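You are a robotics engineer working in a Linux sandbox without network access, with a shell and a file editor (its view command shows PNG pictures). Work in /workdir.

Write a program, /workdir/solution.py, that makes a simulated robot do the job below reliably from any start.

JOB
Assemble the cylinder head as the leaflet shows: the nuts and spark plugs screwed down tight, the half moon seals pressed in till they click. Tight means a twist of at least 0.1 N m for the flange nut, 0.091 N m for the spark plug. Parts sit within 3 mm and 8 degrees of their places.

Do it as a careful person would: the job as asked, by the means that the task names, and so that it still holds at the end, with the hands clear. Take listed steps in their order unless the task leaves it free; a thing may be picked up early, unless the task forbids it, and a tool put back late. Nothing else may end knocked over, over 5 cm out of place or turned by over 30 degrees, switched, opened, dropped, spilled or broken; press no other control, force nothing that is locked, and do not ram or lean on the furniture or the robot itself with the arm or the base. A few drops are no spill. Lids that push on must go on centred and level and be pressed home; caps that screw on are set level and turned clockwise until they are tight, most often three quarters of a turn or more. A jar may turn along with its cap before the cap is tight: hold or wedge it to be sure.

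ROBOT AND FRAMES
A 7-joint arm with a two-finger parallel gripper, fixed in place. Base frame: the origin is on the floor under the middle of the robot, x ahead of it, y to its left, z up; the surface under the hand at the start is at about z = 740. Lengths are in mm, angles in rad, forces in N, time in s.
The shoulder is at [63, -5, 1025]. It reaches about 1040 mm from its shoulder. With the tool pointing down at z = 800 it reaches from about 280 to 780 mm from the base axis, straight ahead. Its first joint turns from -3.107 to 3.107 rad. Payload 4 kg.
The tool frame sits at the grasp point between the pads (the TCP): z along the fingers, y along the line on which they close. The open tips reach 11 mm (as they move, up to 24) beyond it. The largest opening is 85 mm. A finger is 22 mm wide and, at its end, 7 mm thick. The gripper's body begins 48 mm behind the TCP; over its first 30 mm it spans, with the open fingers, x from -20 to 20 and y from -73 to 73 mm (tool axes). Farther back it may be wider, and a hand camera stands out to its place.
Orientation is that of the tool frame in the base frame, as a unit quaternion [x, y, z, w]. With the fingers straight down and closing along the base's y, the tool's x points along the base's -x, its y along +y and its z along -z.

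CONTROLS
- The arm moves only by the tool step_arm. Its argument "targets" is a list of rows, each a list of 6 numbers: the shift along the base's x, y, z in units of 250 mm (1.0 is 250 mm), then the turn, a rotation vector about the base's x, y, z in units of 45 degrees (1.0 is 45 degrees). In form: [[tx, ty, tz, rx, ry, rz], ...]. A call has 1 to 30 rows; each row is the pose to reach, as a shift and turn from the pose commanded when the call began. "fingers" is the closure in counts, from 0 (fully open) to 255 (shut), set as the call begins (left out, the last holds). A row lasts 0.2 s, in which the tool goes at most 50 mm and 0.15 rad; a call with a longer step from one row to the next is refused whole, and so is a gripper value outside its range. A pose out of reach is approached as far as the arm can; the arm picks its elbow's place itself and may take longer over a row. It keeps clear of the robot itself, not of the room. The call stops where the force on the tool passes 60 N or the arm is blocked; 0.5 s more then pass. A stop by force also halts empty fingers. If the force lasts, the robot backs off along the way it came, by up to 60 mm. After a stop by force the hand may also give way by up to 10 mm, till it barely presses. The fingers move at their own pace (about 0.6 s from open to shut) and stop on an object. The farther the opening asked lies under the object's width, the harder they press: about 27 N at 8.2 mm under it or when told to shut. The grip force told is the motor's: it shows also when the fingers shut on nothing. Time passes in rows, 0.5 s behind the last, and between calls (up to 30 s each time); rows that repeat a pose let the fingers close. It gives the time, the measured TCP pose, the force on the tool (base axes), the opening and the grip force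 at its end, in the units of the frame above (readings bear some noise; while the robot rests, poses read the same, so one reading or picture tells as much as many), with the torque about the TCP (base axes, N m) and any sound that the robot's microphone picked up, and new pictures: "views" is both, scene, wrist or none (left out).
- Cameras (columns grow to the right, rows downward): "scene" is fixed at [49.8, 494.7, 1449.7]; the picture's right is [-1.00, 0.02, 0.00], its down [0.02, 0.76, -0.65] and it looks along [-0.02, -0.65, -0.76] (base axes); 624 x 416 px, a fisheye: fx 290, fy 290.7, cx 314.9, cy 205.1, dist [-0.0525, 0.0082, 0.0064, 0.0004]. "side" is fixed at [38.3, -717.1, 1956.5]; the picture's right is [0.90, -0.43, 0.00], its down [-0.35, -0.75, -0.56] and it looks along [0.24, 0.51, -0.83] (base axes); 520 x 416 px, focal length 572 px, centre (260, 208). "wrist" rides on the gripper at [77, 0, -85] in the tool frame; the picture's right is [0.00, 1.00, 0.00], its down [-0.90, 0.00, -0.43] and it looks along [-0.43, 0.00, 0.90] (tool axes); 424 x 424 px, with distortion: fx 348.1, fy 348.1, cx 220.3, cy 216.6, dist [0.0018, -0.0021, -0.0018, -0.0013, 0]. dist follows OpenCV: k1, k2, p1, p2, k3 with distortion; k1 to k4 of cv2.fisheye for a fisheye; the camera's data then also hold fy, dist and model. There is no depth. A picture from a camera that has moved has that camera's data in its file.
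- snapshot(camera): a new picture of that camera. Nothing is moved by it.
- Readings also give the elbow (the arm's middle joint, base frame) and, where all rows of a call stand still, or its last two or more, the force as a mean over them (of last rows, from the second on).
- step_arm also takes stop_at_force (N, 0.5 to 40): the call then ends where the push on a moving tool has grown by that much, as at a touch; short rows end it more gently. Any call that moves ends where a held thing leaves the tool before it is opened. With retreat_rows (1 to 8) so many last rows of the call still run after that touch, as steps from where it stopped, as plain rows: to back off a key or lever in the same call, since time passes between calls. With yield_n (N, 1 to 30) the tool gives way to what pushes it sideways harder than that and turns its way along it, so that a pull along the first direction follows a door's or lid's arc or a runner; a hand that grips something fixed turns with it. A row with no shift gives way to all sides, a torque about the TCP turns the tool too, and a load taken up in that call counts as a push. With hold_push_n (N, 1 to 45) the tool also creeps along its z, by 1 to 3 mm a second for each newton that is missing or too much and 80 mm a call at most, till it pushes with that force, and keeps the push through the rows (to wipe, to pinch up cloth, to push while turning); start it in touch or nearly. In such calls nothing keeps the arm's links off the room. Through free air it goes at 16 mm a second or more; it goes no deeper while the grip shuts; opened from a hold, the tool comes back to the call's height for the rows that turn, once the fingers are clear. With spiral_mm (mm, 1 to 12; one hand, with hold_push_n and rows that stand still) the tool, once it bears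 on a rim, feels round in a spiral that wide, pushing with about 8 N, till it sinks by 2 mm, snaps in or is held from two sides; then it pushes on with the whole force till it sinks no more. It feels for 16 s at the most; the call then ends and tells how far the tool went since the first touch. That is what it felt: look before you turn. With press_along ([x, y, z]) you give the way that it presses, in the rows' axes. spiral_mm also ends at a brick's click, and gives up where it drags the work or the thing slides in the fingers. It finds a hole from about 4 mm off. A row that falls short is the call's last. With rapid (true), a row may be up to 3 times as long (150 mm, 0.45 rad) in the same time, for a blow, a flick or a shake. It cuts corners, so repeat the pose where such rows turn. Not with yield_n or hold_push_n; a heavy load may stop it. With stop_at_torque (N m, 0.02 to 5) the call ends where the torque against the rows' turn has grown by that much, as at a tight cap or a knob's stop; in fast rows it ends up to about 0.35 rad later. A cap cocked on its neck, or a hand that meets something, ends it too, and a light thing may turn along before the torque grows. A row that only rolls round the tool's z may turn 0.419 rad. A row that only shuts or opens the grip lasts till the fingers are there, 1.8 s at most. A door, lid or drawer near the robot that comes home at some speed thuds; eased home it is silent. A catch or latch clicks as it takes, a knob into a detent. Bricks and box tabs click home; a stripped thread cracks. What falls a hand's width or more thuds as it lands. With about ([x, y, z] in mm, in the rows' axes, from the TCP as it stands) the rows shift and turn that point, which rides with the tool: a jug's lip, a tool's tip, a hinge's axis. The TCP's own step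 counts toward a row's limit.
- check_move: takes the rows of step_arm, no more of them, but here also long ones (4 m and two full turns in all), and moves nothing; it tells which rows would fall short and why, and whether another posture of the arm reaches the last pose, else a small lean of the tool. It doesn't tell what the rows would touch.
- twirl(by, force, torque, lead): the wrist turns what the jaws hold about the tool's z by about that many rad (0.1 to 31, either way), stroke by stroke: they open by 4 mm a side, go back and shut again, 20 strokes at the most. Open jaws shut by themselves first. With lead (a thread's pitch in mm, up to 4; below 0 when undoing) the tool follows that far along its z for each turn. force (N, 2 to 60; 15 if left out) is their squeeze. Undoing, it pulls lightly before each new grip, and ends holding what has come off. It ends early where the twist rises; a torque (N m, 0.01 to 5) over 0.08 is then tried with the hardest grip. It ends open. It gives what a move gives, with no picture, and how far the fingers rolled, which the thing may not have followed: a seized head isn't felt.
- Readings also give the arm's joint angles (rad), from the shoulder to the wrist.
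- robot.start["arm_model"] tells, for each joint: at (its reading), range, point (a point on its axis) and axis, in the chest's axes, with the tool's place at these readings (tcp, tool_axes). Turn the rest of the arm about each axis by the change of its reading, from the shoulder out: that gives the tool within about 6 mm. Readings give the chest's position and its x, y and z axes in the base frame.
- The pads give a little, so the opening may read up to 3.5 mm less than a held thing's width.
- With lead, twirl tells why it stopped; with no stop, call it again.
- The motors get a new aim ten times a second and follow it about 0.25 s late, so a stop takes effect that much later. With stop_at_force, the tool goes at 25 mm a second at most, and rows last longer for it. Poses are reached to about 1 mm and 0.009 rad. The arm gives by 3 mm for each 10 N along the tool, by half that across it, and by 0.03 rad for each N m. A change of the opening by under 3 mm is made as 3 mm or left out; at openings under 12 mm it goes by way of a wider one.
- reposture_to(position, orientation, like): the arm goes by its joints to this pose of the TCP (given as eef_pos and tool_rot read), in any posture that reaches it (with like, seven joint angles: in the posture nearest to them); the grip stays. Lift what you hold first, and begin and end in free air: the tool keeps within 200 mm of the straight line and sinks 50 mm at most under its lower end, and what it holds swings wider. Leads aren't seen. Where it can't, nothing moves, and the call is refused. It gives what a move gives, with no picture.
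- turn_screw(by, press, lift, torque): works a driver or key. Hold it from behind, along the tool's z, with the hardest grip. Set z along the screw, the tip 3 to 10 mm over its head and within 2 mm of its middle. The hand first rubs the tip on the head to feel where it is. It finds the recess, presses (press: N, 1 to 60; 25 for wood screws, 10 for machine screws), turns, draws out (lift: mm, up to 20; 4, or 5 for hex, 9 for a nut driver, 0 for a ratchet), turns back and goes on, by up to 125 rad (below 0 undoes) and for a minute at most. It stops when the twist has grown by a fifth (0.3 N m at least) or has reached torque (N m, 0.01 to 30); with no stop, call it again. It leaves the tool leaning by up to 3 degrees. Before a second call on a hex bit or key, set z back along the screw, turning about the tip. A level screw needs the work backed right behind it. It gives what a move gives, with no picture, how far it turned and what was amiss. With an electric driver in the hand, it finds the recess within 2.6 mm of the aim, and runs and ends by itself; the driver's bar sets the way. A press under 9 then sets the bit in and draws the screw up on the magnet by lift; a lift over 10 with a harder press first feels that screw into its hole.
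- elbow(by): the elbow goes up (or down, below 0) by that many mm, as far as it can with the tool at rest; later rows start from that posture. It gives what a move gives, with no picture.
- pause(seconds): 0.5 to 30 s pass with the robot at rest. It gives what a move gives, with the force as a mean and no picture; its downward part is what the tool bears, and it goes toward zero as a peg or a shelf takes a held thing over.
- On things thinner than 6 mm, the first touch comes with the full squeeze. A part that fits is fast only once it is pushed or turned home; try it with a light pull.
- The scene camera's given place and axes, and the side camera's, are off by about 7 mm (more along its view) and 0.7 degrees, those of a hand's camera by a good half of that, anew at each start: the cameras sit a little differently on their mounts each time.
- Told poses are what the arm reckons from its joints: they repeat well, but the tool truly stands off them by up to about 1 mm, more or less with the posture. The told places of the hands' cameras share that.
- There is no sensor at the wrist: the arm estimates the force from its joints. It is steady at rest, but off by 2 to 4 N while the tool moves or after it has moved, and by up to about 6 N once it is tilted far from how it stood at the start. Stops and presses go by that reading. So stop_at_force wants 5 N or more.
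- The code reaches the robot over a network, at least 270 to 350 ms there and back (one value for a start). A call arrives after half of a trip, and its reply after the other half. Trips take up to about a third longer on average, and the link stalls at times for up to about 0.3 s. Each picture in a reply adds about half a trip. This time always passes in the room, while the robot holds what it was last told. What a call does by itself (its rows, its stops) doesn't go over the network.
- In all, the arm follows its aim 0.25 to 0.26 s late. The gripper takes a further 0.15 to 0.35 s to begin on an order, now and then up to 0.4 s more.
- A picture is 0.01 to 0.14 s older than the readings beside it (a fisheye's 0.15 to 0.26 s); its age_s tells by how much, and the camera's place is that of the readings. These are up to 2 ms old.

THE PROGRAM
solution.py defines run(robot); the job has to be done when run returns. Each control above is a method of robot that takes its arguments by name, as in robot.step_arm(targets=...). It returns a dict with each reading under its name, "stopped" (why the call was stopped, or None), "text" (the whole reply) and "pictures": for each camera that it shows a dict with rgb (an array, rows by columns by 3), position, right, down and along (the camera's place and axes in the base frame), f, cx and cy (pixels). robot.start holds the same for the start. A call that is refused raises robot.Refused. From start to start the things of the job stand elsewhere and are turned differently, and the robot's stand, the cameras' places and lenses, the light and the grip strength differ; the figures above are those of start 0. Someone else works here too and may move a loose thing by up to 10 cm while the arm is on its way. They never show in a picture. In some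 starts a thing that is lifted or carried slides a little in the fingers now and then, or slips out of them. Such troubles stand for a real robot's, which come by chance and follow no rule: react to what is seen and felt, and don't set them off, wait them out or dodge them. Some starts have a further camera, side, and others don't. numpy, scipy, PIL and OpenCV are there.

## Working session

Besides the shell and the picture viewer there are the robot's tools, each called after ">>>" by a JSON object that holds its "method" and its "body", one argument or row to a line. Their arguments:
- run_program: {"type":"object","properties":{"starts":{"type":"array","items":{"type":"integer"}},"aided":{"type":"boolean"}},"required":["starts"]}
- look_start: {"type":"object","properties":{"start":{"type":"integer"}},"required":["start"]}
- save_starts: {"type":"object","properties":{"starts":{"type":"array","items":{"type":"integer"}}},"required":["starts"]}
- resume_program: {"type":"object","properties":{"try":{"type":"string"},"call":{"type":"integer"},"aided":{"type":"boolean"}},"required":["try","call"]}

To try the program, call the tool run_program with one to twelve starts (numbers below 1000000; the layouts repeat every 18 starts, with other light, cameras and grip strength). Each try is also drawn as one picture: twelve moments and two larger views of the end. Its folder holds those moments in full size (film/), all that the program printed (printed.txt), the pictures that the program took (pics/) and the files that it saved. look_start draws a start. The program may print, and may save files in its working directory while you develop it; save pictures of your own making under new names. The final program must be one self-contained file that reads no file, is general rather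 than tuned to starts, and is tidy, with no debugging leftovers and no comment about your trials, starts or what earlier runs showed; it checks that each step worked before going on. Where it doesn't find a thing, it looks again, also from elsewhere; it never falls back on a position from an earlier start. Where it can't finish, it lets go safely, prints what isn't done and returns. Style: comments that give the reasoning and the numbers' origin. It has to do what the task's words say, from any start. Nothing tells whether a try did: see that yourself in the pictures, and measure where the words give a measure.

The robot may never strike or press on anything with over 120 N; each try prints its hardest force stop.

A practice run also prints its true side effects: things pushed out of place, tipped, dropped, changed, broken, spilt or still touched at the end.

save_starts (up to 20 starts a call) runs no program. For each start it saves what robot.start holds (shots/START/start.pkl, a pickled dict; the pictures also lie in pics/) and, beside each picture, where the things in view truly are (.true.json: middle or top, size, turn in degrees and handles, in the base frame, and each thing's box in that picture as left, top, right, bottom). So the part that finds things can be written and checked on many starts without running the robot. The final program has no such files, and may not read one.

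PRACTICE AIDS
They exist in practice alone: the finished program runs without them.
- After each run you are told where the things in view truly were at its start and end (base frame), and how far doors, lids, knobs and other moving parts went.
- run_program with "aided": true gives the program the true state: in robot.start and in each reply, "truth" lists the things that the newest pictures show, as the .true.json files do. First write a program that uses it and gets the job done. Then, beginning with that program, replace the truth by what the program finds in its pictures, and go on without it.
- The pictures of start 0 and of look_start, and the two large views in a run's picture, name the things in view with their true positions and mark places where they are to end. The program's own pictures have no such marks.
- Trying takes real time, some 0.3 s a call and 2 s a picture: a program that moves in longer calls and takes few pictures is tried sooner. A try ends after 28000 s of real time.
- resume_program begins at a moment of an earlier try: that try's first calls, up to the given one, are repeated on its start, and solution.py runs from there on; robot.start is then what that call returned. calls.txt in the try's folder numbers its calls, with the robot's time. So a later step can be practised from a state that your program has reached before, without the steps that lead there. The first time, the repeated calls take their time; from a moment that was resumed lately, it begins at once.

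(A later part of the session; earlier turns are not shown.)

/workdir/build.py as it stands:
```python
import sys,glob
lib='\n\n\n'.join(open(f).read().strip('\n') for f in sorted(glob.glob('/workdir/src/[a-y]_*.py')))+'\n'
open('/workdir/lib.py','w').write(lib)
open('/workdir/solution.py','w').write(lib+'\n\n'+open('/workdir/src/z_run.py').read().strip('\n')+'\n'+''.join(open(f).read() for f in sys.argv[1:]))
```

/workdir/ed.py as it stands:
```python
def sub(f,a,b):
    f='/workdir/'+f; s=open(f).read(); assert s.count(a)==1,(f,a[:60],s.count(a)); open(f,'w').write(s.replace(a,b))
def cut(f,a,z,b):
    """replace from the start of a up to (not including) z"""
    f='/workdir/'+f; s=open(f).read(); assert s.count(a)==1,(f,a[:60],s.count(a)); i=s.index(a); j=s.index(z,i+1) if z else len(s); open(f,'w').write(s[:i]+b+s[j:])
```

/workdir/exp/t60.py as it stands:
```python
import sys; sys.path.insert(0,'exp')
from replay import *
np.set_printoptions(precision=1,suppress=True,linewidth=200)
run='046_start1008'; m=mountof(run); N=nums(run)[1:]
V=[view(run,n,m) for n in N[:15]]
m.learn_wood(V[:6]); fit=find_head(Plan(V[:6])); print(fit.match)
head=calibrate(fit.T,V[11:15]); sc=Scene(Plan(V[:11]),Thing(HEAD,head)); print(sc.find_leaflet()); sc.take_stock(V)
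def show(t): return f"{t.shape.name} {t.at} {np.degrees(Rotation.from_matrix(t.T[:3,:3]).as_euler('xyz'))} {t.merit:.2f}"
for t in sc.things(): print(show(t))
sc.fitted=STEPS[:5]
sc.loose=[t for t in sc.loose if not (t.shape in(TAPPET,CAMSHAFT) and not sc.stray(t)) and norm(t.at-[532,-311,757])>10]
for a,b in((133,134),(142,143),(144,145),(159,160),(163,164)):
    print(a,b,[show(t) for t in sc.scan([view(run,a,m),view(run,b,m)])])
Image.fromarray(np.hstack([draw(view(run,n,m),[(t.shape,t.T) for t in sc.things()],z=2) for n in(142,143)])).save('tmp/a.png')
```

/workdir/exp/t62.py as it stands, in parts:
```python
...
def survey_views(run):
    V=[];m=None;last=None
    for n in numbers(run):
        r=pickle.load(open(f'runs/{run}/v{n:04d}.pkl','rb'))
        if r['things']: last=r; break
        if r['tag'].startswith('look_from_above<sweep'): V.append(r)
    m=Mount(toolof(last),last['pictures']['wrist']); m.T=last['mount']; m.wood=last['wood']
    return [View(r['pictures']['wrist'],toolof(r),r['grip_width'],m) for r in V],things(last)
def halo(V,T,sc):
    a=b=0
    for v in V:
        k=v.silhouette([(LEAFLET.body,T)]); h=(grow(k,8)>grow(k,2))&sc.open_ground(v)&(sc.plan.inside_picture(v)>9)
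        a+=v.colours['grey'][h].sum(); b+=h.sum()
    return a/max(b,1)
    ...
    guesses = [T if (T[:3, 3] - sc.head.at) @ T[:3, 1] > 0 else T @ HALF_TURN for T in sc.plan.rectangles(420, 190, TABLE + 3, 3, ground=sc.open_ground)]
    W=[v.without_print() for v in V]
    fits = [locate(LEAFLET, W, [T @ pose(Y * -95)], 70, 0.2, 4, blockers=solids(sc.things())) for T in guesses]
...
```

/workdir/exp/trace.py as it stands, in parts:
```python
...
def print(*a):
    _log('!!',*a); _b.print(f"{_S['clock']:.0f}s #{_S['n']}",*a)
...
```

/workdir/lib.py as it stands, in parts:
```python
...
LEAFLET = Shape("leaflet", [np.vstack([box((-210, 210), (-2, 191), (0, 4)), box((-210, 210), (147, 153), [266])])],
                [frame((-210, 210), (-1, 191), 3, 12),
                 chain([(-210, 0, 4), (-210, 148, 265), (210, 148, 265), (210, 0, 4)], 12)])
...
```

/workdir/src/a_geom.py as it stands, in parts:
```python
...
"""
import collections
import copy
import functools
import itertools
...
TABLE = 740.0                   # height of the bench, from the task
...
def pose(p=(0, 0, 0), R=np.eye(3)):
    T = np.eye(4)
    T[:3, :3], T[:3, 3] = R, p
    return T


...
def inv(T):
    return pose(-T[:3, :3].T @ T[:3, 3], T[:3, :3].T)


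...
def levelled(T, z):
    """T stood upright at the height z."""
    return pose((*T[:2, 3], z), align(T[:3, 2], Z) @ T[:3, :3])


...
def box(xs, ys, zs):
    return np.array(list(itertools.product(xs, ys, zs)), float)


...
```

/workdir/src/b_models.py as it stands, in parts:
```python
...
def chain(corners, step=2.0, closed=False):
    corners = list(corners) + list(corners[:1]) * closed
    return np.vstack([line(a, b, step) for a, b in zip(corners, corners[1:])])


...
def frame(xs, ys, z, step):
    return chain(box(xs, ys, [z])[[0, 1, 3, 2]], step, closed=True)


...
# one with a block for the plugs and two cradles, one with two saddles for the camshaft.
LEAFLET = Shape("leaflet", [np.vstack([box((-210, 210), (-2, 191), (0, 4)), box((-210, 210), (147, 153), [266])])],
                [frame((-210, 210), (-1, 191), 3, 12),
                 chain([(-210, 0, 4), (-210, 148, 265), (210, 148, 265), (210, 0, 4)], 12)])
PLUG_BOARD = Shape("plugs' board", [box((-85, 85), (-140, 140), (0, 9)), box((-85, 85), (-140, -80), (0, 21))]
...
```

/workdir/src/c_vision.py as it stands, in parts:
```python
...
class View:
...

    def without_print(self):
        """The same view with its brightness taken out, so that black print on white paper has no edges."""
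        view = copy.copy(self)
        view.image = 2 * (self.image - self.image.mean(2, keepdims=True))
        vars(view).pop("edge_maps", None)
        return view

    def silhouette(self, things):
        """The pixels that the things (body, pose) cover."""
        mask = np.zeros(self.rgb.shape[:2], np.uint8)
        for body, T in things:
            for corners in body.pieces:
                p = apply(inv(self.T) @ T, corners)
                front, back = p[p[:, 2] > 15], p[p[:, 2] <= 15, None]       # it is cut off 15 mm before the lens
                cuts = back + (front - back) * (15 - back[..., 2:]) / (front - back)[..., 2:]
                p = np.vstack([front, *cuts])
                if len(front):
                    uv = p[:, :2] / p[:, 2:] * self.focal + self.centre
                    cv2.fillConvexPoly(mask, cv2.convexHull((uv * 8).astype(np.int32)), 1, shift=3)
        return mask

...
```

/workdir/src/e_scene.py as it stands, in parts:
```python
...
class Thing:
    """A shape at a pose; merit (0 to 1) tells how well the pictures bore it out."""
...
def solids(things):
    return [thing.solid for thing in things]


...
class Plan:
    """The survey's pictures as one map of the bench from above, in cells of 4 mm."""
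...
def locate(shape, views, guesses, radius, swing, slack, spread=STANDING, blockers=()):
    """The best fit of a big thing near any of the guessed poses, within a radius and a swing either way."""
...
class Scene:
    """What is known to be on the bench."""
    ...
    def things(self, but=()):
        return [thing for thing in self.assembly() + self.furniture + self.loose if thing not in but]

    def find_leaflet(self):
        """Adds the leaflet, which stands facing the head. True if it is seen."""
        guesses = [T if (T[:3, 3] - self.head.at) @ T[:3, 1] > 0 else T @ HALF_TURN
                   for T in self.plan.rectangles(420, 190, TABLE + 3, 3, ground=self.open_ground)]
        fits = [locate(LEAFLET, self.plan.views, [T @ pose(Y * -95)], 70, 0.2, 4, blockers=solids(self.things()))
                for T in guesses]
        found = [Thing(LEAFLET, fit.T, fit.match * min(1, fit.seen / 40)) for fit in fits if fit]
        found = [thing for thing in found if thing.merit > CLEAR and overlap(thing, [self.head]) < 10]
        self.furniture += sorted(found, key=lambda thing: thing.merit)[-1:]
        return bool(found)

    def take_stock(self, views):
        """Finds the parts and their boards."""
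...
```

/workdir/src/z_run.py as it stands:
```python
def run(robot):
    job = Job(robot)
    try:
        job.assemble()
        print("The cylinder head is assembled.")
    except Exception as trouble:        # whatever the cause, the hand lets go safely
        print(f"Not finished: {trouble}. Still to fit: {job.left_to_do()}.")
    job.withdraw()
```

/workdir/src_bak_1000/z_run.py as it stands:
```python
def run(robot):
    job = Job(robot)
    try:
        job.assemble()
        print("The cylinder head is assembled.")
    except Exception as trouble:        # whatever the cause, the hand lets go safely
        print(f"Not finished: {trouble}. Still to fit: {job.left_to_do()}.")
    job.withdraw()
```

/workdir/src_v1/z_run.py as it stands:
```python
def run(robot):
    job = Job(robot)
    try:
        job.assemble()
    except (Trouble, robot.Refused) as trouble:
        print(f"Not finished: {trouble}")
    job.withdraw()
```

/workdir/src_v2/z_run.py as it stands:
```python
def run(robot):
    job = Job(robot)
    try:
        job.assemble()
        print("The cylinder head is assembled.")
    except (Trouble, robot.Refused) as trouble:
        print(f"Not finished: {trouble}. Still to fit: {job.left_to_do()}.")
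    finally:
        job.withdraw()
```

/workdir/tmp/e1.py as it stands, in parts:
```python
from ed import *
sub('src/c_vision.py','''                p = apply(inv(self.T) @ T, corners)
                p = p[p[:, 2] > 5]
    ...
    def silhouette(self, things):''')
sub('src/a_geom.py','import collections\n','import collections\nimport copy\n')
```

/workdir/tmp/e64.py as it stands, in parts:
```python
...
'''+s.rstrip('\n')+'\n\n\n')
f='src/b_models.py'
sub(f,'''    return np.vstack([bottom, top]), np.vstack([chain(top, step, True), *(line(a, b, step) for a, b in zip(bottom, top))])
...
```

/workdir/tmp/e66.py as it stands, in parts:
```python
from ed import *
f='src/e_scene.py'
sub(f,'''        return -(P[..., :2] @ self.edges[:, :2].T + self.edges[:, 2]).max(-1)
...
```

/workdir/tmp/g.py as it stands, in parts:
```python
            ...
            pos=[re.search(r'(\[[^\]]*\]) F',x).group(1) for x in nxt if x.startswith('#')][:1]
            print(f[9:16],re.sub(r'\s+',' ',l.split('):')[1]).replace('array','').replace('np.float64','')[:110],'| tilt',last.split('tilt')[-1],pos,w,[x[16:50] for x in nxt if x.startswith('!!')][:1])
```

View /workdir/tmp/a.png

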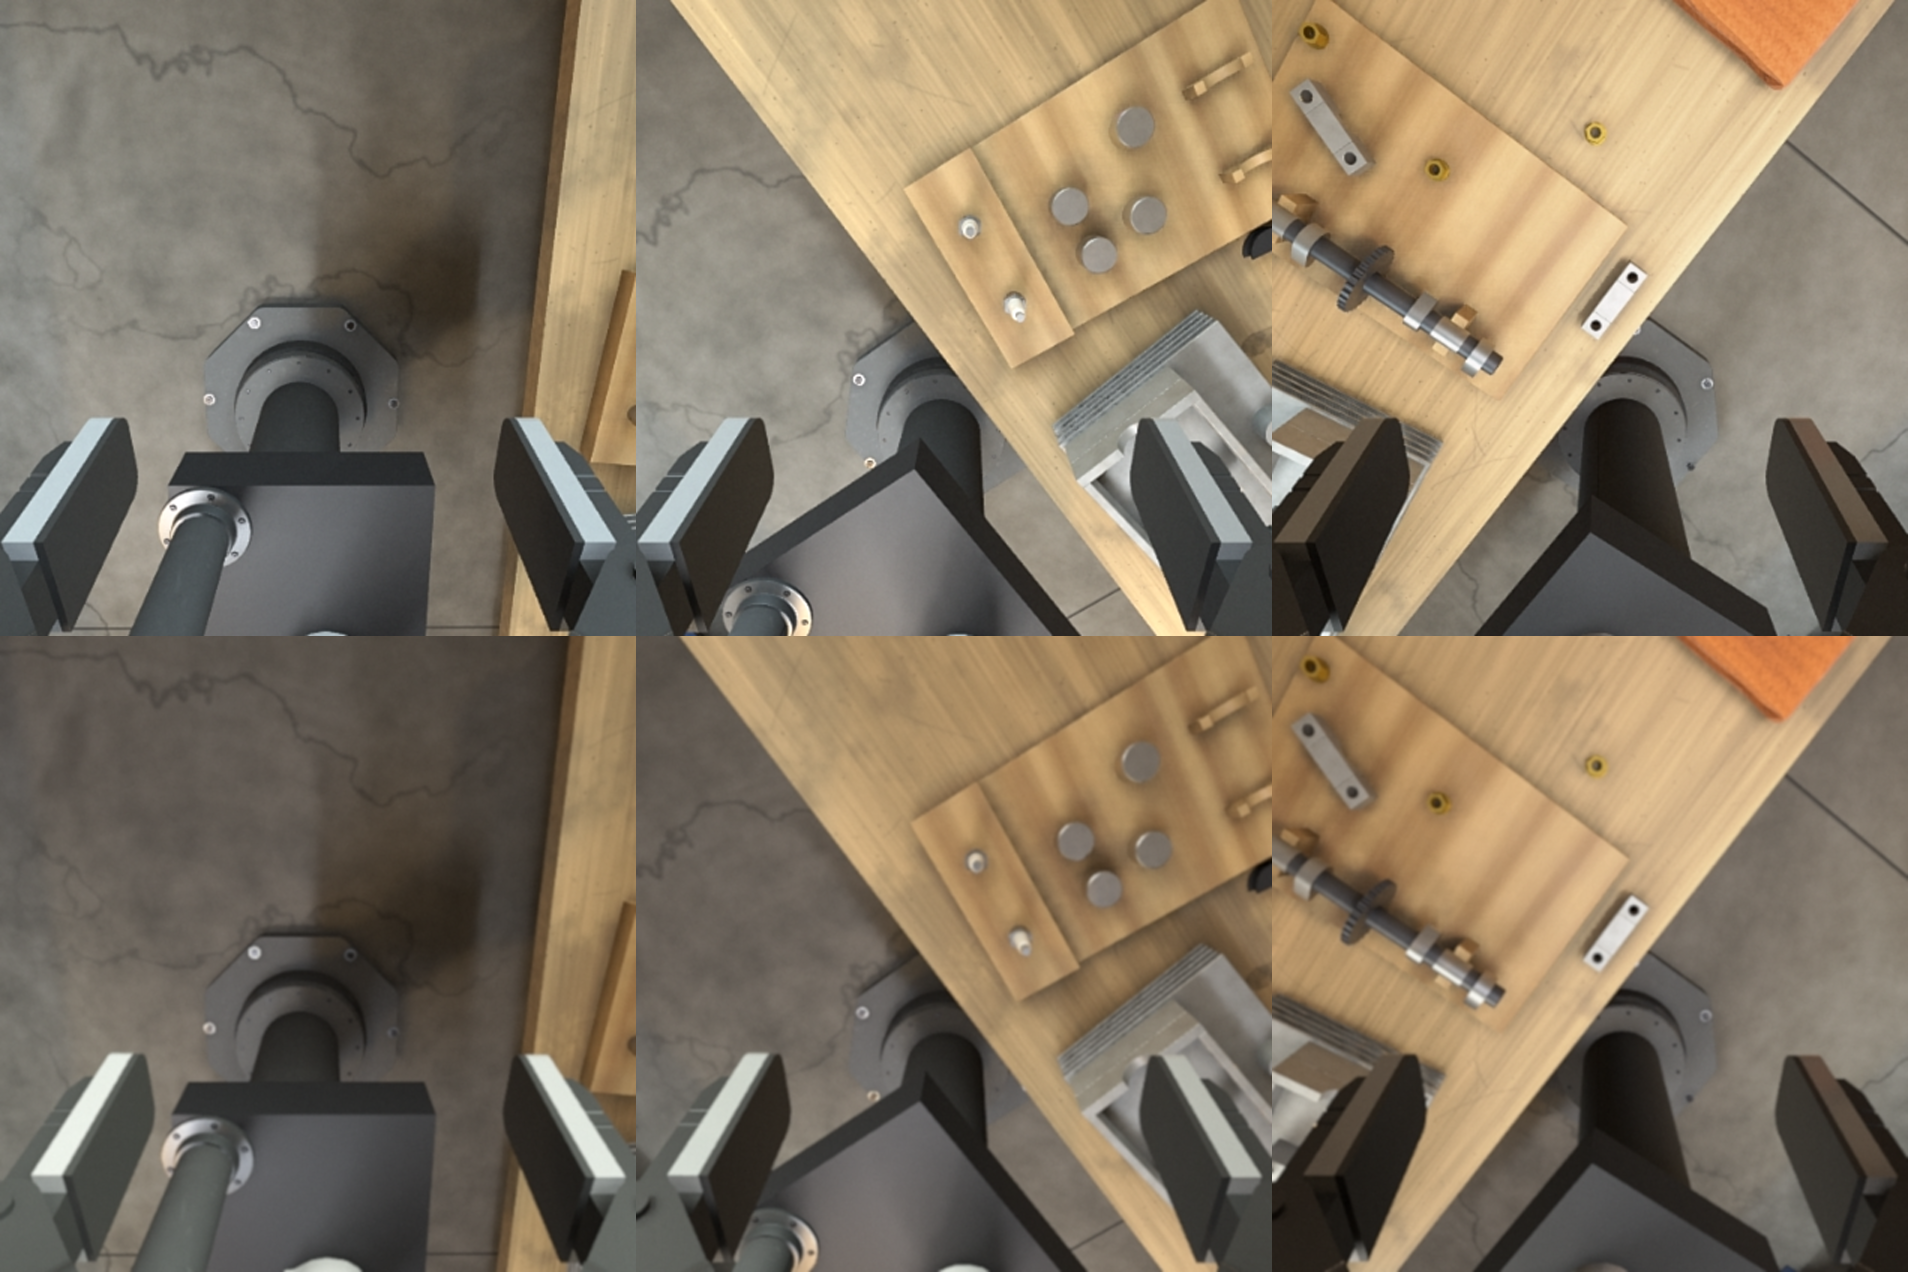

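```bash
cd /workdir && cat > tmp/e2.py <<'E'
from ed import *
cut('src/c_vision.py','    def without_print(self):','    def silhouette(self, things):','')
sub('src/a_geom.py','import collections\nimport copy\n','import collections\n')
sub('src/b_models.py','''[np.vstack([box((-210, 210), (-2, 191), (0, 4)), box((-210, 210), (147, 153), [266])])],
                [frame((-210, 210), (-1, 191), 3, 12),
                 chain([(-210, 0, 4), (-210, 148, 265), (210, 148, 265), (210, 0, 4)], 12)])''','''[np.vstack([box((-210, 210), (-1, 191), (0, 3)), box((-210, 210), (148, 153), [265])])],
                [frame((-210, 210), (-1, 191), 3, 12),
                 chain([(-210, -1, 3), (-210, 148, 265), (210, 148, 265), (210, -1, 3)], 12)])''')
E
cat ed.py; ./py tmp/e2.py && ./py build.py exp/trace.py && sed -i 's/W=\[v.without_print() for v in V\]/W=V/' exp/t62.py && sed -n '/def silhouette/,/return mask/p' src/c_vision.py && grep -c without_print src/c_vision.py;
(./py exp/t62.py runs/047* runs/045* runs/044* > tmp/o1.txt 2>&1 & ./py exp/t62.py runs/041* runs/040* runs/039* > tmp/o2.txt 2>&1; wait); cat tmp/o1.txt tmp/o2.txt | sed 's/np.float64//g'; ./py exp/t60.py | head -4
```

```text
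def sub(f,a,b):
    f='/workdir/'+f; s=open(f).read(); assert s.count(a)==1,(f,a[:60],s.count(a)); open(f,'w').write(s.replace(a,b))
def cut(f,a,z,b):
    """replace from the start of a up to (not including) z"""
    f='/workdir/'+f; s=open(f).read(); assert s.count(a)==1,(f,a[:60],s.count(a)); i=s.index(a); j=s.index(z,i+1) if z else len(s); open(f,'w').write(s[:i]+b+s[j:])
    def silhouette(self, things):
        """The pixels that the things (body, pose) cover."""
        mask = np.zeros(self.rgb.shape[:2], np.uint8)
        for body, T in things:
            for corners in body.pieces:
                p = apply(inv(self.T) @ T, corners)
                front, back = p[p[:, 2] > 15], p[p[:, 2] <= 15, None]       # it is cut off 15 mm before the lens
                cuts = back + (front - back) * (15 - back[..., 2:]) / (front - back)[..., 2:]
                p = np.vstack([front, *cuts])
                if len(front):
                    uv = p[:, :2] / p[:, 2:] * self.focal + self.centre
                    cv2.fillConvexPoly(mask, cv2.convexHull((uv * 8).astype(np.int32)), 1, shift=3)
        return mask
0
047_start1008 old m0.80 halo 0.29 new m0.82 seen 128 halo 0.00 [-0.1 -6.7 -0.1] [(0.5), (0.18)]
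047_start206 old m0.87 halo 0.00 new m0.86 seen 137 halo 0.00 [ 0.4  0.4 -0.1] []
047_start207 old m0.90 halo 0.00 new m0.89 seen 99 halo 0.00 [ 0.   0.1 -0.1] [(0.28)]
047_start208 old m0.81 halo 0.00 new m0.87 seen 130 halo 0.00 [ 0.1 -0.1 -0. ] [(0.51)]
047_start209 old m0.82 halo 0.00 new m0.83 seen 133 halo 0.00 [ 0.3 -0.8  0. ] []
047_start210 old m0.84 halo 0.00 new m0.88 seen 139 halo 0.00 [ 0.6 -0.6 -0.1] []
045_start200 old m0.85 halo 0.00 new m0.93 seen 118 halo 0.00 [ 0.3 -0.2 -0.1] []
045_start201 old m0.87 halo 0.01 new m0.79 seen 98 halo 0.00 [-0.9 -1.4  0.1] []
045_start202 old m0.79 halo 0.00 new m0.89 seen 92 halo 0.00 [ 0.5 -0.8 -0.1] [(0.51)]
045_start203 old m0.90 halo 0.00 new m0.74 seen 255 halo 0.00 [-0.3 -0.7  0.1] [(0.51)]
045_start204 old m0.81 halo 0.00 new m0.88 seen 131 halo 0.00 [1.  0.1 0. ] []
045_start205 old m0.64 halo 0.00 new m0.70 seen 211 halo 0.00 [-0.4 -0.3  0. ] [(0.2), (0.19)]
044_start54 old m0.71 halo 0.01 new m0.53 seen 127 halo 0.02 [-1.4  1.   0.1] [(0.49), (0.18)]
044_start55 old m0.77 halo 0.00 new m0.79 seen 123 halo 0.00 [ 1.3  0.7 -0.1] [(0.49)]
044_start57 old m0.79 halo 0.00 new m0.78 seen 131 halo 0.00 [-0.3 -0.7 -0.1] [(0.33)]
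044_start68 old m0.87 halo 0.00 new m0.89 seen 103 halo 0.00 [-0.2 -0.6  0.1] []
044_start70 old m0.75 halo 0.00 new m0.89 seen 108 halo 0.00 [-0.3 -0.9 -0.1] []
041_start62 old m0.85 halo 0.00 new m0.86 seen 94 halo 0.00 [-0.2  0.3 -0. ] []
041_start63 old m0.89 halo 0.00 new m0.90 seen 100 halo 0.00 [ 1.  -0.3  0.1] []
041_start66 old m0.87 halo 0.00 new m0.89 seen 139 halo 0.00 [ 0.8 -0.7 -0.2] [(0.22)]
041_start69 old m0.76 halo 0.00 new m0.93 seen 102 halo 0.00 [ 0.2 -0.2 -0.1] [(0.46), (0.21)]
041_start72 old m0.90 halo 0.00 new m0.71 seen 120 halo 0.03 [-1.4  5.3  0. ] [(0.2)]
041_start79 old m0.81 halo 0.00 new m0.84 seen 208 halo 0.00 [-0.9 -0.5  0.1] [(0.34)]
040_start45 old m0.87 halo 0.00 new m0.82 seen 99 halo 0.00 [ 0.7 -1.1  0.2] []
040_start46 old m0.78 halo 0.03 new m0.78 seen 102 halo 0.00 [-0.2 -1.1 -0.3] []
040_start47 old m0.88 halo 0.00 new m0.88 seen 131 halo 0.00 [ 0.3  0.8 -0.1] [(0.46)]
040_start48 old m0.86 halo 0.00 new m0.86 seen 140 halo 0.00 [-0.1 -2.   0. ] [(0.51)]
040_start60 old m0.89 halo 0.00 new m0.91 seen 106 halo 0.00 [-0.  -0.5 -0. ] [(0.22)]
040_start61 old m0.80 halo 0.01 new m0.82 seen 219 halo 0.00 [-0.3 -1.1 -0.1] [(0.37), (0.23)]
039_start39 old m0.80 halo 0.00 new m0.78 seen 102 halo 0.00 [-1.7 -1.   0.1] []
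039_start40 old m0.83 halo 0.00 new m0.90 seen 97 halo 0.00 [ 1.2 -0.7  0. ] []
039_start41 old m0.81 halo 0.00 new m0.75 seen 260 halo 0.00 [ 0.4 -0.4 -0. ] [(0.49)]
039_start42 old m0.77 halo 0.00 new m0.84 seen 211 halo 0.00 [ 0.4 -1.1 -0. ] [(0.2)]
039_start43 old m0.83 halo 0.00 new m0.86 seen 208 halo 0.00 [-0.1  0.4  0. ] [(0.52)]
039_start44 old m0.89 halo 0.00 new m0.89 seen 98 halo 0.00 [ 0.8 -1.4 -0. ] [(0.27)]
0.7712727648743567
True
cylinder head [365.9  32.  740. ] [-0.  -0.  96.4] 1.00
leaflet [626.6 -35.3 740.8] [ -0.1   0.  -87.8] 0.82
```

```bash
cd /workdir && cat > tmp/e3.py <<'E'
from ed import *
cut('src/e_scene.py','        fits = [locate(LEAFLET, self.plan.views, [T @ pose(Y * -95)]','        found = [Thing(LEAFLET','''        views, blockers = self.plan.views, solids(self.things())
        fits = [locate(LEAFLET, views, [T @ pose(Y * -95)], 70, 0.2, 4, blockers=blockers) for T in guesses]
        # A fit may lock on to the printed frame, 10 mm within the paper's edge; a finer search frees it.
        fits += [locate(LEAFLET, views, [levelled(fit.T, TABLE)], 14, 0.02, 1.3, blockers=blockers)
                 for fit in fits if fit]
''')
E
./py tmp/e3.py && ./py build.py exp/trace.py && cat > exp/t64.py <<'E'
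import sys; sys.path.insert(0,'exp')
from t62 import *
for run in sys.argv[1:]:
    run=os.path.basename(run)
    try: V,th=survey_views(run)
    except Exception as e: continue
    sc=Scene(Plan(V),th[0]); old=[t for t in th if t.shape is LEAFLET]; t=time.process_time(); sc.find_leaflet(); t=time.process_time()-t; new=sc.furniture; sc.furniture=[]
    print(run,f'old m{old[0].merit:.2f} halo {halo(V,old[0].T,sc):.2f}' if old else 'none',f'new m{new[0].merit:.2f} halo {halo(V,new[0].T,sc):.2f} {show(new[0].T)[[0,1,2,5]]}' if new else 'NONE',show(inv(old[0].T)@new[0].T)[[0,1,5]].round(1) if old and new else '',round(t,1),flush=True)
E
(./py exp/t64.py runs/047* runs/045* runs/044* runs/038* runs/036* > tmp/o1.txt 2>&1 & ./py exp/t64.py runs/041* runs/040* runs/039* runs/037* runs/035* > tmp/o2.txt 2>&1; wait); cat tmp/o1.txt tmp/o2.txt; ./py exp/t60.py | head -40
```

```text
047_start1008 old m0.80 halo 0.29 new m0.82 halo 0.00 [626.19 -35.88 740.83 -87.84] [-0.1 -6.7 -0.1] 1.4
047_start206 old m0.87 halo 0.00 new m0.86 halo 0.00 [525.75 498.47 740.23 -47.17] [ 0.4  0.4 -0.1] 1.1
047_start207 old m0.90 halo 0.00 new m0.89 halo 0.00 [624.61  25.77 740.37 -89.68] [ 0.   0.1 -0.1] 1.1
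047_start208 old m0.81 halo 0.00 new m0.87 halo 0.00 [652.52 372.97 740.28 -42.82] [ 0.1 -0.1 -0. ] 1.3
047_start209 old m0.82 halo 0.00 new m0.83 halo 0.00 [550.93 480.3  740.06 -47.74] [ 0.3 -0.8  0. ] 1.0
047_start210 old m0.84 halo 0.00 new m0.88 halo 0.00 [450.08 517.39 740.1  -43.25] [ 0.6 -0.6 -0.1] 1.1
045_start200 old m0.85 halo 0.00 new m0.93 halo 0.00 [587.55 513.08 740.12 -48.16] [ 0.3 -0.2 -0.1] 0.9
045_start201 old m0.87 halo 0.01 new m0.79 halo 0.00 [628.36 -13.14 740.89 -89.4 ] [-0.9 -1.4  0.1] 1.1
045_start202 old m0.79 halo 0.00 new m0.89 halo 0.00 [ 503.77 -511.04  740.28 -136.24] [ 0.5 -0.8 -0.1] 1.0
045_start203 old m0.90 halo 0.00 new m0.74 halo 0.00 [ 568.04 -123.71  739.93  -90.68] [-0.3 -0.7  0.1] 1.5
045_start204 old m0.81 halo 0.00 new m0.88 halo 0.00 [574.97 444.71 740.16 -43.26] [ 0.5 -0.3 -0. ] 1.0
045_start205 old m0.64 halo 0.00 new m0.70 halo 0.00 [ 631.59 -180.33  739.99  -83.15] [-0.4 -0.3  0. ] 1.2
044_start54 old m0.71 halo 0.01 new m0.78 halo 0.00 [626.47 -35.22 740.79 -87.82] [-0.4 -1.6  0. ] 1.6
044_start55 old m0.77 halo 0.00 new m0.79 halo 0.00 [ 726.08 -193.32  740.31  -87.22] [ 1.3  0.7 -0.1] 1.2
044_start57 old m0.79 halo 0.00 new m0.78 halo 0.00 [627.65 -14.27 740.78 -89.65] [-0.3 -0.7 -0.1] 1.4
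044_start68 old m0.87 halo 0.00 new m0.89 halo 0.00 [490.07 527.97 740.18 -46.68] [-0.2 -0.6  0.1] 1.5
044_start70 old m0.75 halo 0.00 new m0.89 halo 0.00 [595.46 414.25 740.09 -46.38] [-0.3 -0.9 -0.1] 1.4
038_start32 old m0.88 halo 0.00 new m0.89 halo 0.00 [489.81 527.   740.11 -46.82] [-0.  -0.4  0.1] 1.5
038_start33 old m0.79 halo 0.00 new m0.91 halo 0.00 [551.34 481.93 740.1  -44.26] [ 0.7  3.4 -0. ] 1.3
038_start35 old m0.81 halo 0.00 new m0.81 halo 0.00 [ 580.71 -222.33  740.65  -90.98] [-0.1 -0.3  0.1] 1.5
038_start37 old m0.85 halo 0.00 new m0.85 halo 0.00 [ 725.12 -192.8   740.28  -87.27] [ 0.8 -1.7  0. ] 0.9
038_start38 old m0.65 halo 0.00 new m0.91 halo 0.00 [588.63 511.88 740.11 -48.28] [1.  4.7 0. ] 1.3
038_start49 old m0.87 halo 0.00 new m0.90 halo 0.00 [627.2    7.07 740.54 -90.17] [-0.1 -0.7 -0. ] 1.1
036_start18 none new m0.71 halo 0.00 [625.69 -35.01 740.73 -87.85]  1.2
036_start20 old m0.65 halo 0.00 new m0.92 halo 0.00 [588.59 511.93 740.1  -48.22] [1.  3.3 0.1] 1.5
036_start21 old m0.90 halo 0.00 new m0.88 halo 0.00 [628.25 -15.08 740.74 -89.59] [ 1.3 -0.8 -0. ] 1.0
036_start23 old m0.89 halo 0.01 new m0.77 halo 0.00 [ 567.02 -122.97  739.94  -90.52] [ 0.3 -1.3  0.1] 1.6
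036_start24 old m0.88 halo 0.00 new m0.91 halo 0.00 [575.46 444.34 740.17 -43.27] [-0.1 -0.2 -0.1] 1.0
036_start27 old m0.87 halo 0.00 new m0.88 halo 0.00 [623.63  23.66 740.6  -89.63] [ 0.7 -0.7  0.1] 1.0
036_start28 old m0.84 halo 0.00 new m0.89 halo 0.00 [652.2  373.31 740.28 -42.88] [-0.4 -0.2 -0.1] 0.9
036_start29 old m0.92 halo 0.00 new m0.92 halo 0.00 [549.72 479.91 740.2  -47.7 ] [0.1 0.6 0. ] 1.0
041_start62 old m0.85 halo 0.00 new m0.86 halo 0.00 [525.92 499.26 740.26 -47.15] [-0.2  0.3 -0. ] 1.3
041_start63 old m0.89 halo 0.00 new m0.90 halo 0.00 [624.12  24.46 740.45 -89.62] [ 1.  -0.3  0.1] 1.3
041_start66 old m0.87 halo 0.00 new m0.89 halo 0.00 [450.33 516.37 740.16 -43.38] [ 0.8 -0.7 -0.2] 1.0
041_start69 old m0.76 halo 0.00 new m0.93 halo 0.00 [550.58 480.95 740.01 -44.17] [ 0.2 -0.2 -0.1] 1.2
041_start72 old m0.90 halo 0.00 new m0.71 halo 0.03 [628.79 -35.21 740.24 -87.67] [-1.4  5.3  0. ] 1.0
041_start79 old m0.81 halo 0.00 new m0.84 halo 0.00 [ 631.75 -183.47  740.89  -83.21] [-0.8 -0.5  0.1] 1.2
040_start45 old m0.87 halo 0.00 new m0.82 halo 0.00 [623.06  24.74 740.69 -89.64] [ 0.7 -1.1  0.2] 1.0
040_start46 old m0.78 halo 0.03 new m0.78 halo 0.00 [652.7  374.   740.13 -43.08] [-0.2 -1.1 -0.3] 1.0
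040_start47 old m0.88 halo 0.00 new m0.88 halo 0.00 [550.81 480.61 740.09 -47.75] [ 0.3  0.8 -0.1] 1.5
040_start48 old m0.86 halo 0.00 new m0.86 halo 0.00 [449.95 515.59 740.16 -43.32] [-0.1 -2.   0. ] 1.6
040_start60 old m0.89 halo 0.00 new m0.91 halo 0.00 [575.97 444.86 740.17 -43.24] [-0.  -0.5 -0. ] 1.1
040_start61 old m0.80 halo 0.01 new m0.82 halo 0.00 [ 633.31 -182.73  740.48  -83.32] [-0.3 -1.1 -0.1] 1.6
039_start39 old m0.80 halo 0.00 new m0.78 halo 0.00 [628.51 -13.22 740.35 -89.47] [-1.7 -1.   0.1] 1.6
039_start40 old m0.83 halo 0.00 new m0.90 halo 0.00 [ 501.18 -509.21  740.17 -136.17] [ 1.2 -0.7  0. ] 1.0
039_start41 old m0.81 halo 0.00 new m0.75 halo 0.00 [ 567.41 -123.99  740.07  -90.7 ] [ 0.4 -0.4 -0. ] 1.4
039_start42 old m0.77 halo 0.00 new m0.84 halo 0.00 [576.1  445.26 740.3  -43.23] [ 0.4 -1.1 -0. ] 1.6
039_start43 old m0.83 halo 0.00 new m0.86 halo 0.00 [ 632.86 -183.4   740.61  -83.38] [-0.1  0.4  0. ] 1.3
039_start44 old m0.89 halo 0.00 new m0.89 halo 0.00 [526.04 497.61 740.22 -47.2 ] [ 0.8 -1.4 -0. ] 1.1
037_start24 old m0.88 halo 0.00 new m0.91 halo 0.00 [576.16 444.4  740.19 -43.27] [ 0.4  0.4 -0.1] 1.0
037_start27 old m0.88 halo 0.00 new m0.91 halo 0.00 [623.93  24.27 740.51 -89.64] [ 0.3 -0.4  0.1] 1.1
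037_start28 old m0.84 halo 0.00 new m0.87 halo 0.00 [652.81 373.13 740.21 -42.86] [ 0.2 -0.3 -0.1] 0.9
037_start29 old m0.91 halo 0.00 new m0.91 halo 0.00 [549.53 479.89 740.18 -47.65] [0.2 0.6 0. ] 1.1
037_start30 old m0.89 halo 0.00 new m0.90 halo 0.00 [449.22 516.23 740.1  -43.2 ] [-0.2 -0.6 -0.1] 1.2
037_start31 old m0.81 halo 0.00 new m0.90 halo 0.00 [627.08   7.73 741.27 -89.92] [-0.7  0.4 -0. ] 4.7
0.7712727648743567
True
cylinder head [365.9  32.  740. ] [-0.  -0.  96.4] 1.00
leaflet [626.6 -35.3 740.8] [ -0.1   0.  -87.8] 0.82
camshaft's board [ 450.3 -234.8  739.8] [ 0.  -0.  -0.1] 0.77
plugs' board [442.4 324.8 739.8] [ -0.  -0. -95.] 0.90
camshaft [ 450.2 -234.2  780.2] [-0.   0.  -0.1] 0.74
tappet [369.7 662.4 767.7] [5.3 0.8 0.3] 0.42
bearing cap [ 532.2 -310.6  756.4] [-0.2  0.1 68. ] 0.66
bearing cap [ 283.6 -328.9  748.1] [   0.3   -1.3 -179.9] 0.68
tappet [451.4 296.8 760.4] [-0.2 -0.1  0.4] 0.58
tappet [404.9 293.  759.8] [-0.6  0.1  4.3] 0.64
half moon seal [524.6 219.4 747.5] [152.1  87.7  54.4] 0.75
spark plug [627.6 678.2 748.1] [  87.3    0.8 -177.6] 0.44
tappet [475.3 357.2 759.6] [-0.1 -0.9 11.1] 0.63
tappet [406.4 337.1 760.2] [-0.  -0.3 -2.6] 0.67
half moon seal [581.7 113.4 748. ] [  0.6   1.5 128.8] 0.64
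flange nut [540.8 -83.2 746.2] [ 0.8  0.7 56.4] 0.73
flange nut [ 577.4 -357.6  754.2] [ 0.  -0.4 33.8] 0.71
spark plug [330.  299.5 782.5] [ 0.4 -0.1 53.5] 0.60
flange nut [ 432.6 -666.6  756.6] [107.2  -3.2 131. ] 0.29
flange nut [ 456.2 -330.4  753.8] [ 0.2  0.  34.7] 0.65
spark plug [335.7 369.3 782.7] [ 0.1 -0.8 51.3] 0.58
flange nut [ 374.8 -425.5  743.8] [177.5 -13.9   3.1] 0.55
133 134 ['bearing cap [ 532.3 -310.   756.8] [-0.3 -0.8 67.7] 0.81']
142 143 ['bearing cap [ 504.6 -232.9  763.4] [ 12.1  -7.3 -95.1] 0.28']
144 145 []
159 160 []
163 164 []
```

```bash
cd /workdir && cat > tmp/e4.py <<'E'
from ed import *
sub('src/e_scene.py','''        return bool(found)

    def take_stock''','''        return any(thing.merit > 0.6 for thing in found)        # its long edges alone match to 0.5 anywhere along it

    def take_stock''')
sub('src/e_scene.py','True if it is seen."""\n        guesses = [T if','True if it is clearly seen."""\n        guesses = [T if')
E
./py tmp/e4.py; cat lg.sh; ./lg.sh 047_start207 104 150 230
```

```text
#!/bin/bash
# lg.sh run first last : compact log between two call numbers
awk -v a=$2 -v b=$3 '/^#[0-9]+ /{n=substr($1,2)+0} n>=a&&n<=b' /workdir/runs/$1/log.txt | sed 's/  */ /g; s/stop_at_force/sf/; s/stopped in row [0-9]*: //; s/the force on the tool changed by as much as was asked/TOUCH/; s/ mean force.*\]$//; s/ ([0-9.]*s cpu)//; s/\[ /[/g; s/ \]/]/g; s/<fetch//; s/{.fingers.: 0} //' | grep -v "^ scan: *$" | cut -c1-${4:-190}
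#104 365s go<look<look_closely 9 [-277.9 15.7 110.8] F [-0.5 -0.5 -2.] w 85.3 PIC
#105 368s go<look<look_closely 13 [-298.9 -12. 106.7] F [2.4 0.8 -0.6] w 85.3 PIC
 review: was bearing cap [460.1 292.6 758.2 -0.2 0.2 66.2] m2.00 TRUE d=[0.9 -0.6 -0.2] yaw -114.0 tilt 0 
 now bearing cap [460.4 291.8 758. -0.1 0.1 66.] m0.72 TRUE d=[0.6 0.2 -0.] yaw -114.0 tilt 0
 direct: (array([-0., 0., 11., 180., 0., -0.]), 78)
#106 373s go<reach_for<pick 9 {'fingers': 22} [-269.6 4.8 60.5] F [1.1 -0.3 -1.] w 78.0 PIC
 fit reach_for bearing cap n1 d=[0. 0.2 -0.3 0.2 0.6 -0.2] m0.81 seen160
#107 376s reach_for<pick 9 {'sf': 8} [-269.4 4.5 14.] F [-0.2 -1.4 1.6] w 78.0 
#108 377s jaws<pick 1 {'fingers': 88} [-269.5 4.4 11.3] F [0.4 -0.8 -0.4] w 67.9 PIC
 in_hand: [-0.2 0.1 0.2 0. -1.1 0.3] m0.79 TRUE d=[0.7 0.1 -0.] yaw -114.0 tilt 0
#109 378s pick 3 [-269.1 4.7 41.9] F [1.4 0. -2.5] w 67.9 
#110 380s go<carry_to<set_in 15 [-262.7 4.8 155.] F [-0.9 0.1 -0.5] w 56.0 PIC the held thing left the tool
!! Trying again: the bearing cap slipped out of the jaws.
#111 382s recover 2 [-262.4 4.4 185.] F [0.1 -0.9 -1.9] w 56.0 
#112 384s go<look<search_near 4 [-311.5 55.1 224.3] F [1.1 -0.9 -1.1] w 85.3 PIC
#113 388s go<look<search_near 17 [-193.9 21.6 224.6] F [0.2 -0. 0.9] w 85.3 PIC
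 scan: bearing cap [441.3 292.4 757. -0.2 0.7 72.7] m0.74 TRUE d=[0.7 -0.4 1.] yaw -107.0 tilt 0
 seek: True
#114 394s go<look<look_closely 18 [-278.9 -3.3 110.] F [1.4 0. 1.3] w 85.3 PIC
#115 398s go<look<look_closely 13 [-299.3 -30.5 105.6] F [1.7 -0.6 -1.] w 85.3 PIC
 review: was bearing cap [441.3 292.4 757. -0.2 0.7 72.7] m0.74 TRUE d=[0.7 -0.4 1.] yaw -107.0 tilt 0 
 now bearing cap [441.6 291.8 758.1 -0.1 0.1 72.7] m0.74 TRUE d=[0.4 0.2 -0.1] yaw -107.0 tilt 0
 direct: (array([0., 0., 11., 180., 0., -0.]), 78)
#116 402s go<reach_for<pick 8 {'fingers': 22} [-269.9 -13.7 59.7] F [0.2 -0.9 0.8] w 78.0 PIC
 fit reach_for bearing cap n1 d=[-0.2 -0.3 -0. 0. 0.1 -0.9] m0.04 seen160
!! Trying again: the bearing cap is no longer where it was.
#117 404s recover 2 [-270.4 -14.2 90.6] F [1.2 0.5 -1.8] w 78.0 
#118 406s go<look<look_closely 7 [-278.3 -2.2 111.] F [1.5 -0.4 -1.6] w 85.3 PIC
#119 410s go<look<look_closely 13 [-297.7 -30.7 105.6] F [0.8 -0.5 0.2] w 85.3 PIC
 scan: bearing cap [482.4 353.4 757.5 -0.3 -1.5 86.7] m0.78 TRUE d=[-0.4 -0.4 0.5] yaw -93.0 tilt 0
 review: was bearing cap [441.6 291.8 758.1 -0.1 0.1 72.7] m0.74 TRUE d=[40.4 61.2 -0.1] yaw -93.0 tilt 0 
 now None
#120 416s go<look<look_closely 6 [-336.5 16.3 110.6] F [0.1 -0.4 -0.1] w 85.3 PIC
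#121 420s go<look<look_closely 17 [-337.8 40.5 110.9] F [-0. -0.2 -0.2] w 85.3 PIC
 review: was bearing cap [482.4 353.4 757.5 -0.3 -1.5 86.7] m0.78 TRUE d=[-0.4 -0.4 0.5] yaw -93.0 tilt 0 
 now bearing cap [482. 353.3 758. -0. 0. 86.7] m0.75 TRUE d=[0. -0.3 -0.] yaw -93.0 tilt 0
 direct: None
 restaging: (array([-4. , -0. , 19.4, 180. , 0. , -90.]), np.float64(28.0), np.float64(0.5299669750216073), array([1.36, 0. , 28.42]))
#122 425s go<reach_for<pick 6 {'fingers': 171} [-329.5 33.5 58.2] F [-0.2 -0.2 1.] w 28.4 PIC
 fit reach_for bearing cap n1 d=[-0.2 0.5 -0. -0.2 0.6 -0.1] m0.77 seen143
#123 427s reach_for<pick 9 {'sf': 8} [-329.7 31.9 12.7] F [1.2 -0.2 1.6] w 28.4 
#124 429s jaws<pick 1 {'fingers': 237} [-329.9 32. 12.6] F [1. -0.7 1.7] w 18.0 PIC
 in_hand: [-0.2 0.1 -0.3 0.1 0.4 0.3] m0.79 TRUE d=[0. -0.5 -0.] yaw -93.0 tilt 0
#125 431s pick 3 [-329.6 32.4 43.3] F [1.5 -1.1 -2.8] w 18.0 
 putting_down: [459.6 295.3 777.3 180. 0. 96.1]
#126 436s go<put_down 18 [-272.6 3.8 36.9] F [0.3 -0.1 -0.9] w 18.0 
#127 438s put_down 12 {'sf': 7} [-273.6 3.7 12.8] F [0.9 -0.9 1.1] w 18.0 TOUCH
#128 439s jaws<release<put_down 1 {'fingers': 171} [-273.7 3.8 13.3] F [0.5 -0.4 0.6] w 28.4
#129 441s release<put_down 3 [-273.2 3.6 58.1] F [0.3 -0.2 -1.9] w 28.4 
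#130 443s go<look<look_closely 5 [-298.6 -12. 106.6] F [0.5 -0.9 -1.4] w 84.7 PIC
#131 446s go<look<look_closely 13 [-277.6 15.3 111.1] F [1. -0.5 -0.8] w 84.7 PIC
 review: was bearing cap [459.8 292.6 758.1 -0. 0. -173.8] m2.00 TRUE d=[0.2 -0.6 -0.1] yaw 6.0 tilt 0 
 now bearing cap [460.2 291.8 758. 0. -0. 6.] m0.74 TRUE d=[-0.2 0.2 -0.] yaw 6.0 tilt 0
 direct: (array([0., 0., 11., 180., 0., -0.]), 78)
#132 450s go<reach_for<pick 5 {'fingers': 22} [-270. 3.7 59.6] F [1.6 0.8 0.7] w 78.0 PIC
 fit reach_for bearing cap n1 d=[-0.6 0.4 -0.2 -0.1 -0.1 0.1] m0.75 seen160
#133 453s reach_for<pick 10 {'sf': 8} [-269.5 4.1 14.5] F [1. 0.5 1.4] w 78.0 
#134 455s jaws<pick 1 {'fingers': 88} [-269.6 4.6 12.] F [0.1 -0.9 1.6] w 67.9 PIC
 in_hand: [-0.2 0.1 -0.1 0.2 0.2 0.2] m0.71 TRUE d=[0.7 -0.9 -0.] yaw 6.0 tilt 0
#135 456s pick 3 [-269. 4.5 41.3] F [0.7 1.1 -2.8] w 67.9 
#136 458s go<carry_to<set_in 20 [-264.7 4.8 154.8] F [-0.7 -0.3 -0.5] w 56.0 PIC the held thing left the tool
!! Trying again: the bearing cap slipped out of the jaws.
#137 460s recover 2 [-264.8 4.5 185.3] F [0.7 -0.4 -2.1] w 56.0 
#138 462s go<look<search_near 6 [-312.9 55.4 223.4] F [0.9 -0.8 -1.5] w 84.7 PIC
#139 466s go<look<search_near 17 [-196.5 21. 225.4] F [-1.2 0. -1.8] w 84.7 PIC
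 scan: bearing cap [452.9 292.9 757.1 0.2 -0.4 3.1] m0.75 TRUE d=[0.1 -0.9 0.9] yaw 3.0 tilt 0
 seek: True
#140 473s go<look<look_closely 20 [488.3 96.9 100.] F [1.3 -0.5 -0.6] w 84.7 PIC
#141 478s go<look<look_closely 17 [490.3 72.2 101.4] F [1. 0.2 -0.9] w 84.7 PIC
 review: was bearing cap [571. -456.5 747.8 -0.3 -0.8 38.1] m0.67 TRUE d=[-1. -0.5 1.2] yaw -142.0 tilt 0 
 now bearing cap [570.3 -456. 749. -0. 0. 38.] m0.77 TRUE d=[-0.3 -1. -0.] yaw -142.0 tilt 0
 direct: (array([0., 0., 11., 180., 0., -0.]), 78)
#142 485s go<reach_for<pick 22 {'fingers': 22} [483.3 81.8 56.6] F [-0.2 -0.3 0.9] w 78.0 
#143 487s go<reach_for<pick 4 {'fingers': 22} [482.6 84.1 51.3] F [0.8 -0.4 0.7] w 78.0 PIC
 fit reach_for bearing cap n1 d=[-0.7 -0.8 -0.4 -0. 0.1 0.2] m0.77 seen160
#144 490s reach_for<pick 9 {'sf': 8} [481.5 83.1 6.1] F [0.7 0.4 1.4] w 78.0 
#145 491s jaws<pick 1 {'fingers': 88} [481.5 83.2 3.] F [0.5 0.5 1.2] w 67.9 PIC
 in_hand: [-0.2 0.1 -0.2 0.2 0.1 0.1] m0.68 TRUE d=[0.1 -0.6 -0.] yaw -142.0 tilt 0
#146 493s pick 3 [480.8 82.6 32.4] F [0.8 0.5 -1.8] w 67.9 
#147 500s go<carry_to<set_in 30 [-74.4 -0.3 157.6] F [0.1 1.6 -1.4] w 67.9 
#148 501s go<carry_to<set_in 2 [-75.4 0.6 147.7] F [1.4 -0.4 -0.7] w 67.9 PIC
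 in_hand: [-0.4 0.1 3.9 -0. -0.9 0.2] m0.83 TRUE d=[0.5 -0.3 -3.8] yaw -88.0 tilt 0
 fit fit_head cylinder head n1 d=[0.1 -0.2 0.1 0. -0. 0.] m0.67 seen296
#149 503s set_in 3 {'sf': 12} [-76. -0. 139.8] F [0.8 0.1 1.3] w 67.9 
#150 506s set_in 14 {'sf': 6} [-74.9 -0.2 105.2] F [0.8 -0.1 1.] w 67.9 TOUCH
```

```bash
cd /workdir && ./py build.py exp/trace.py
```

```text
(no output)
```

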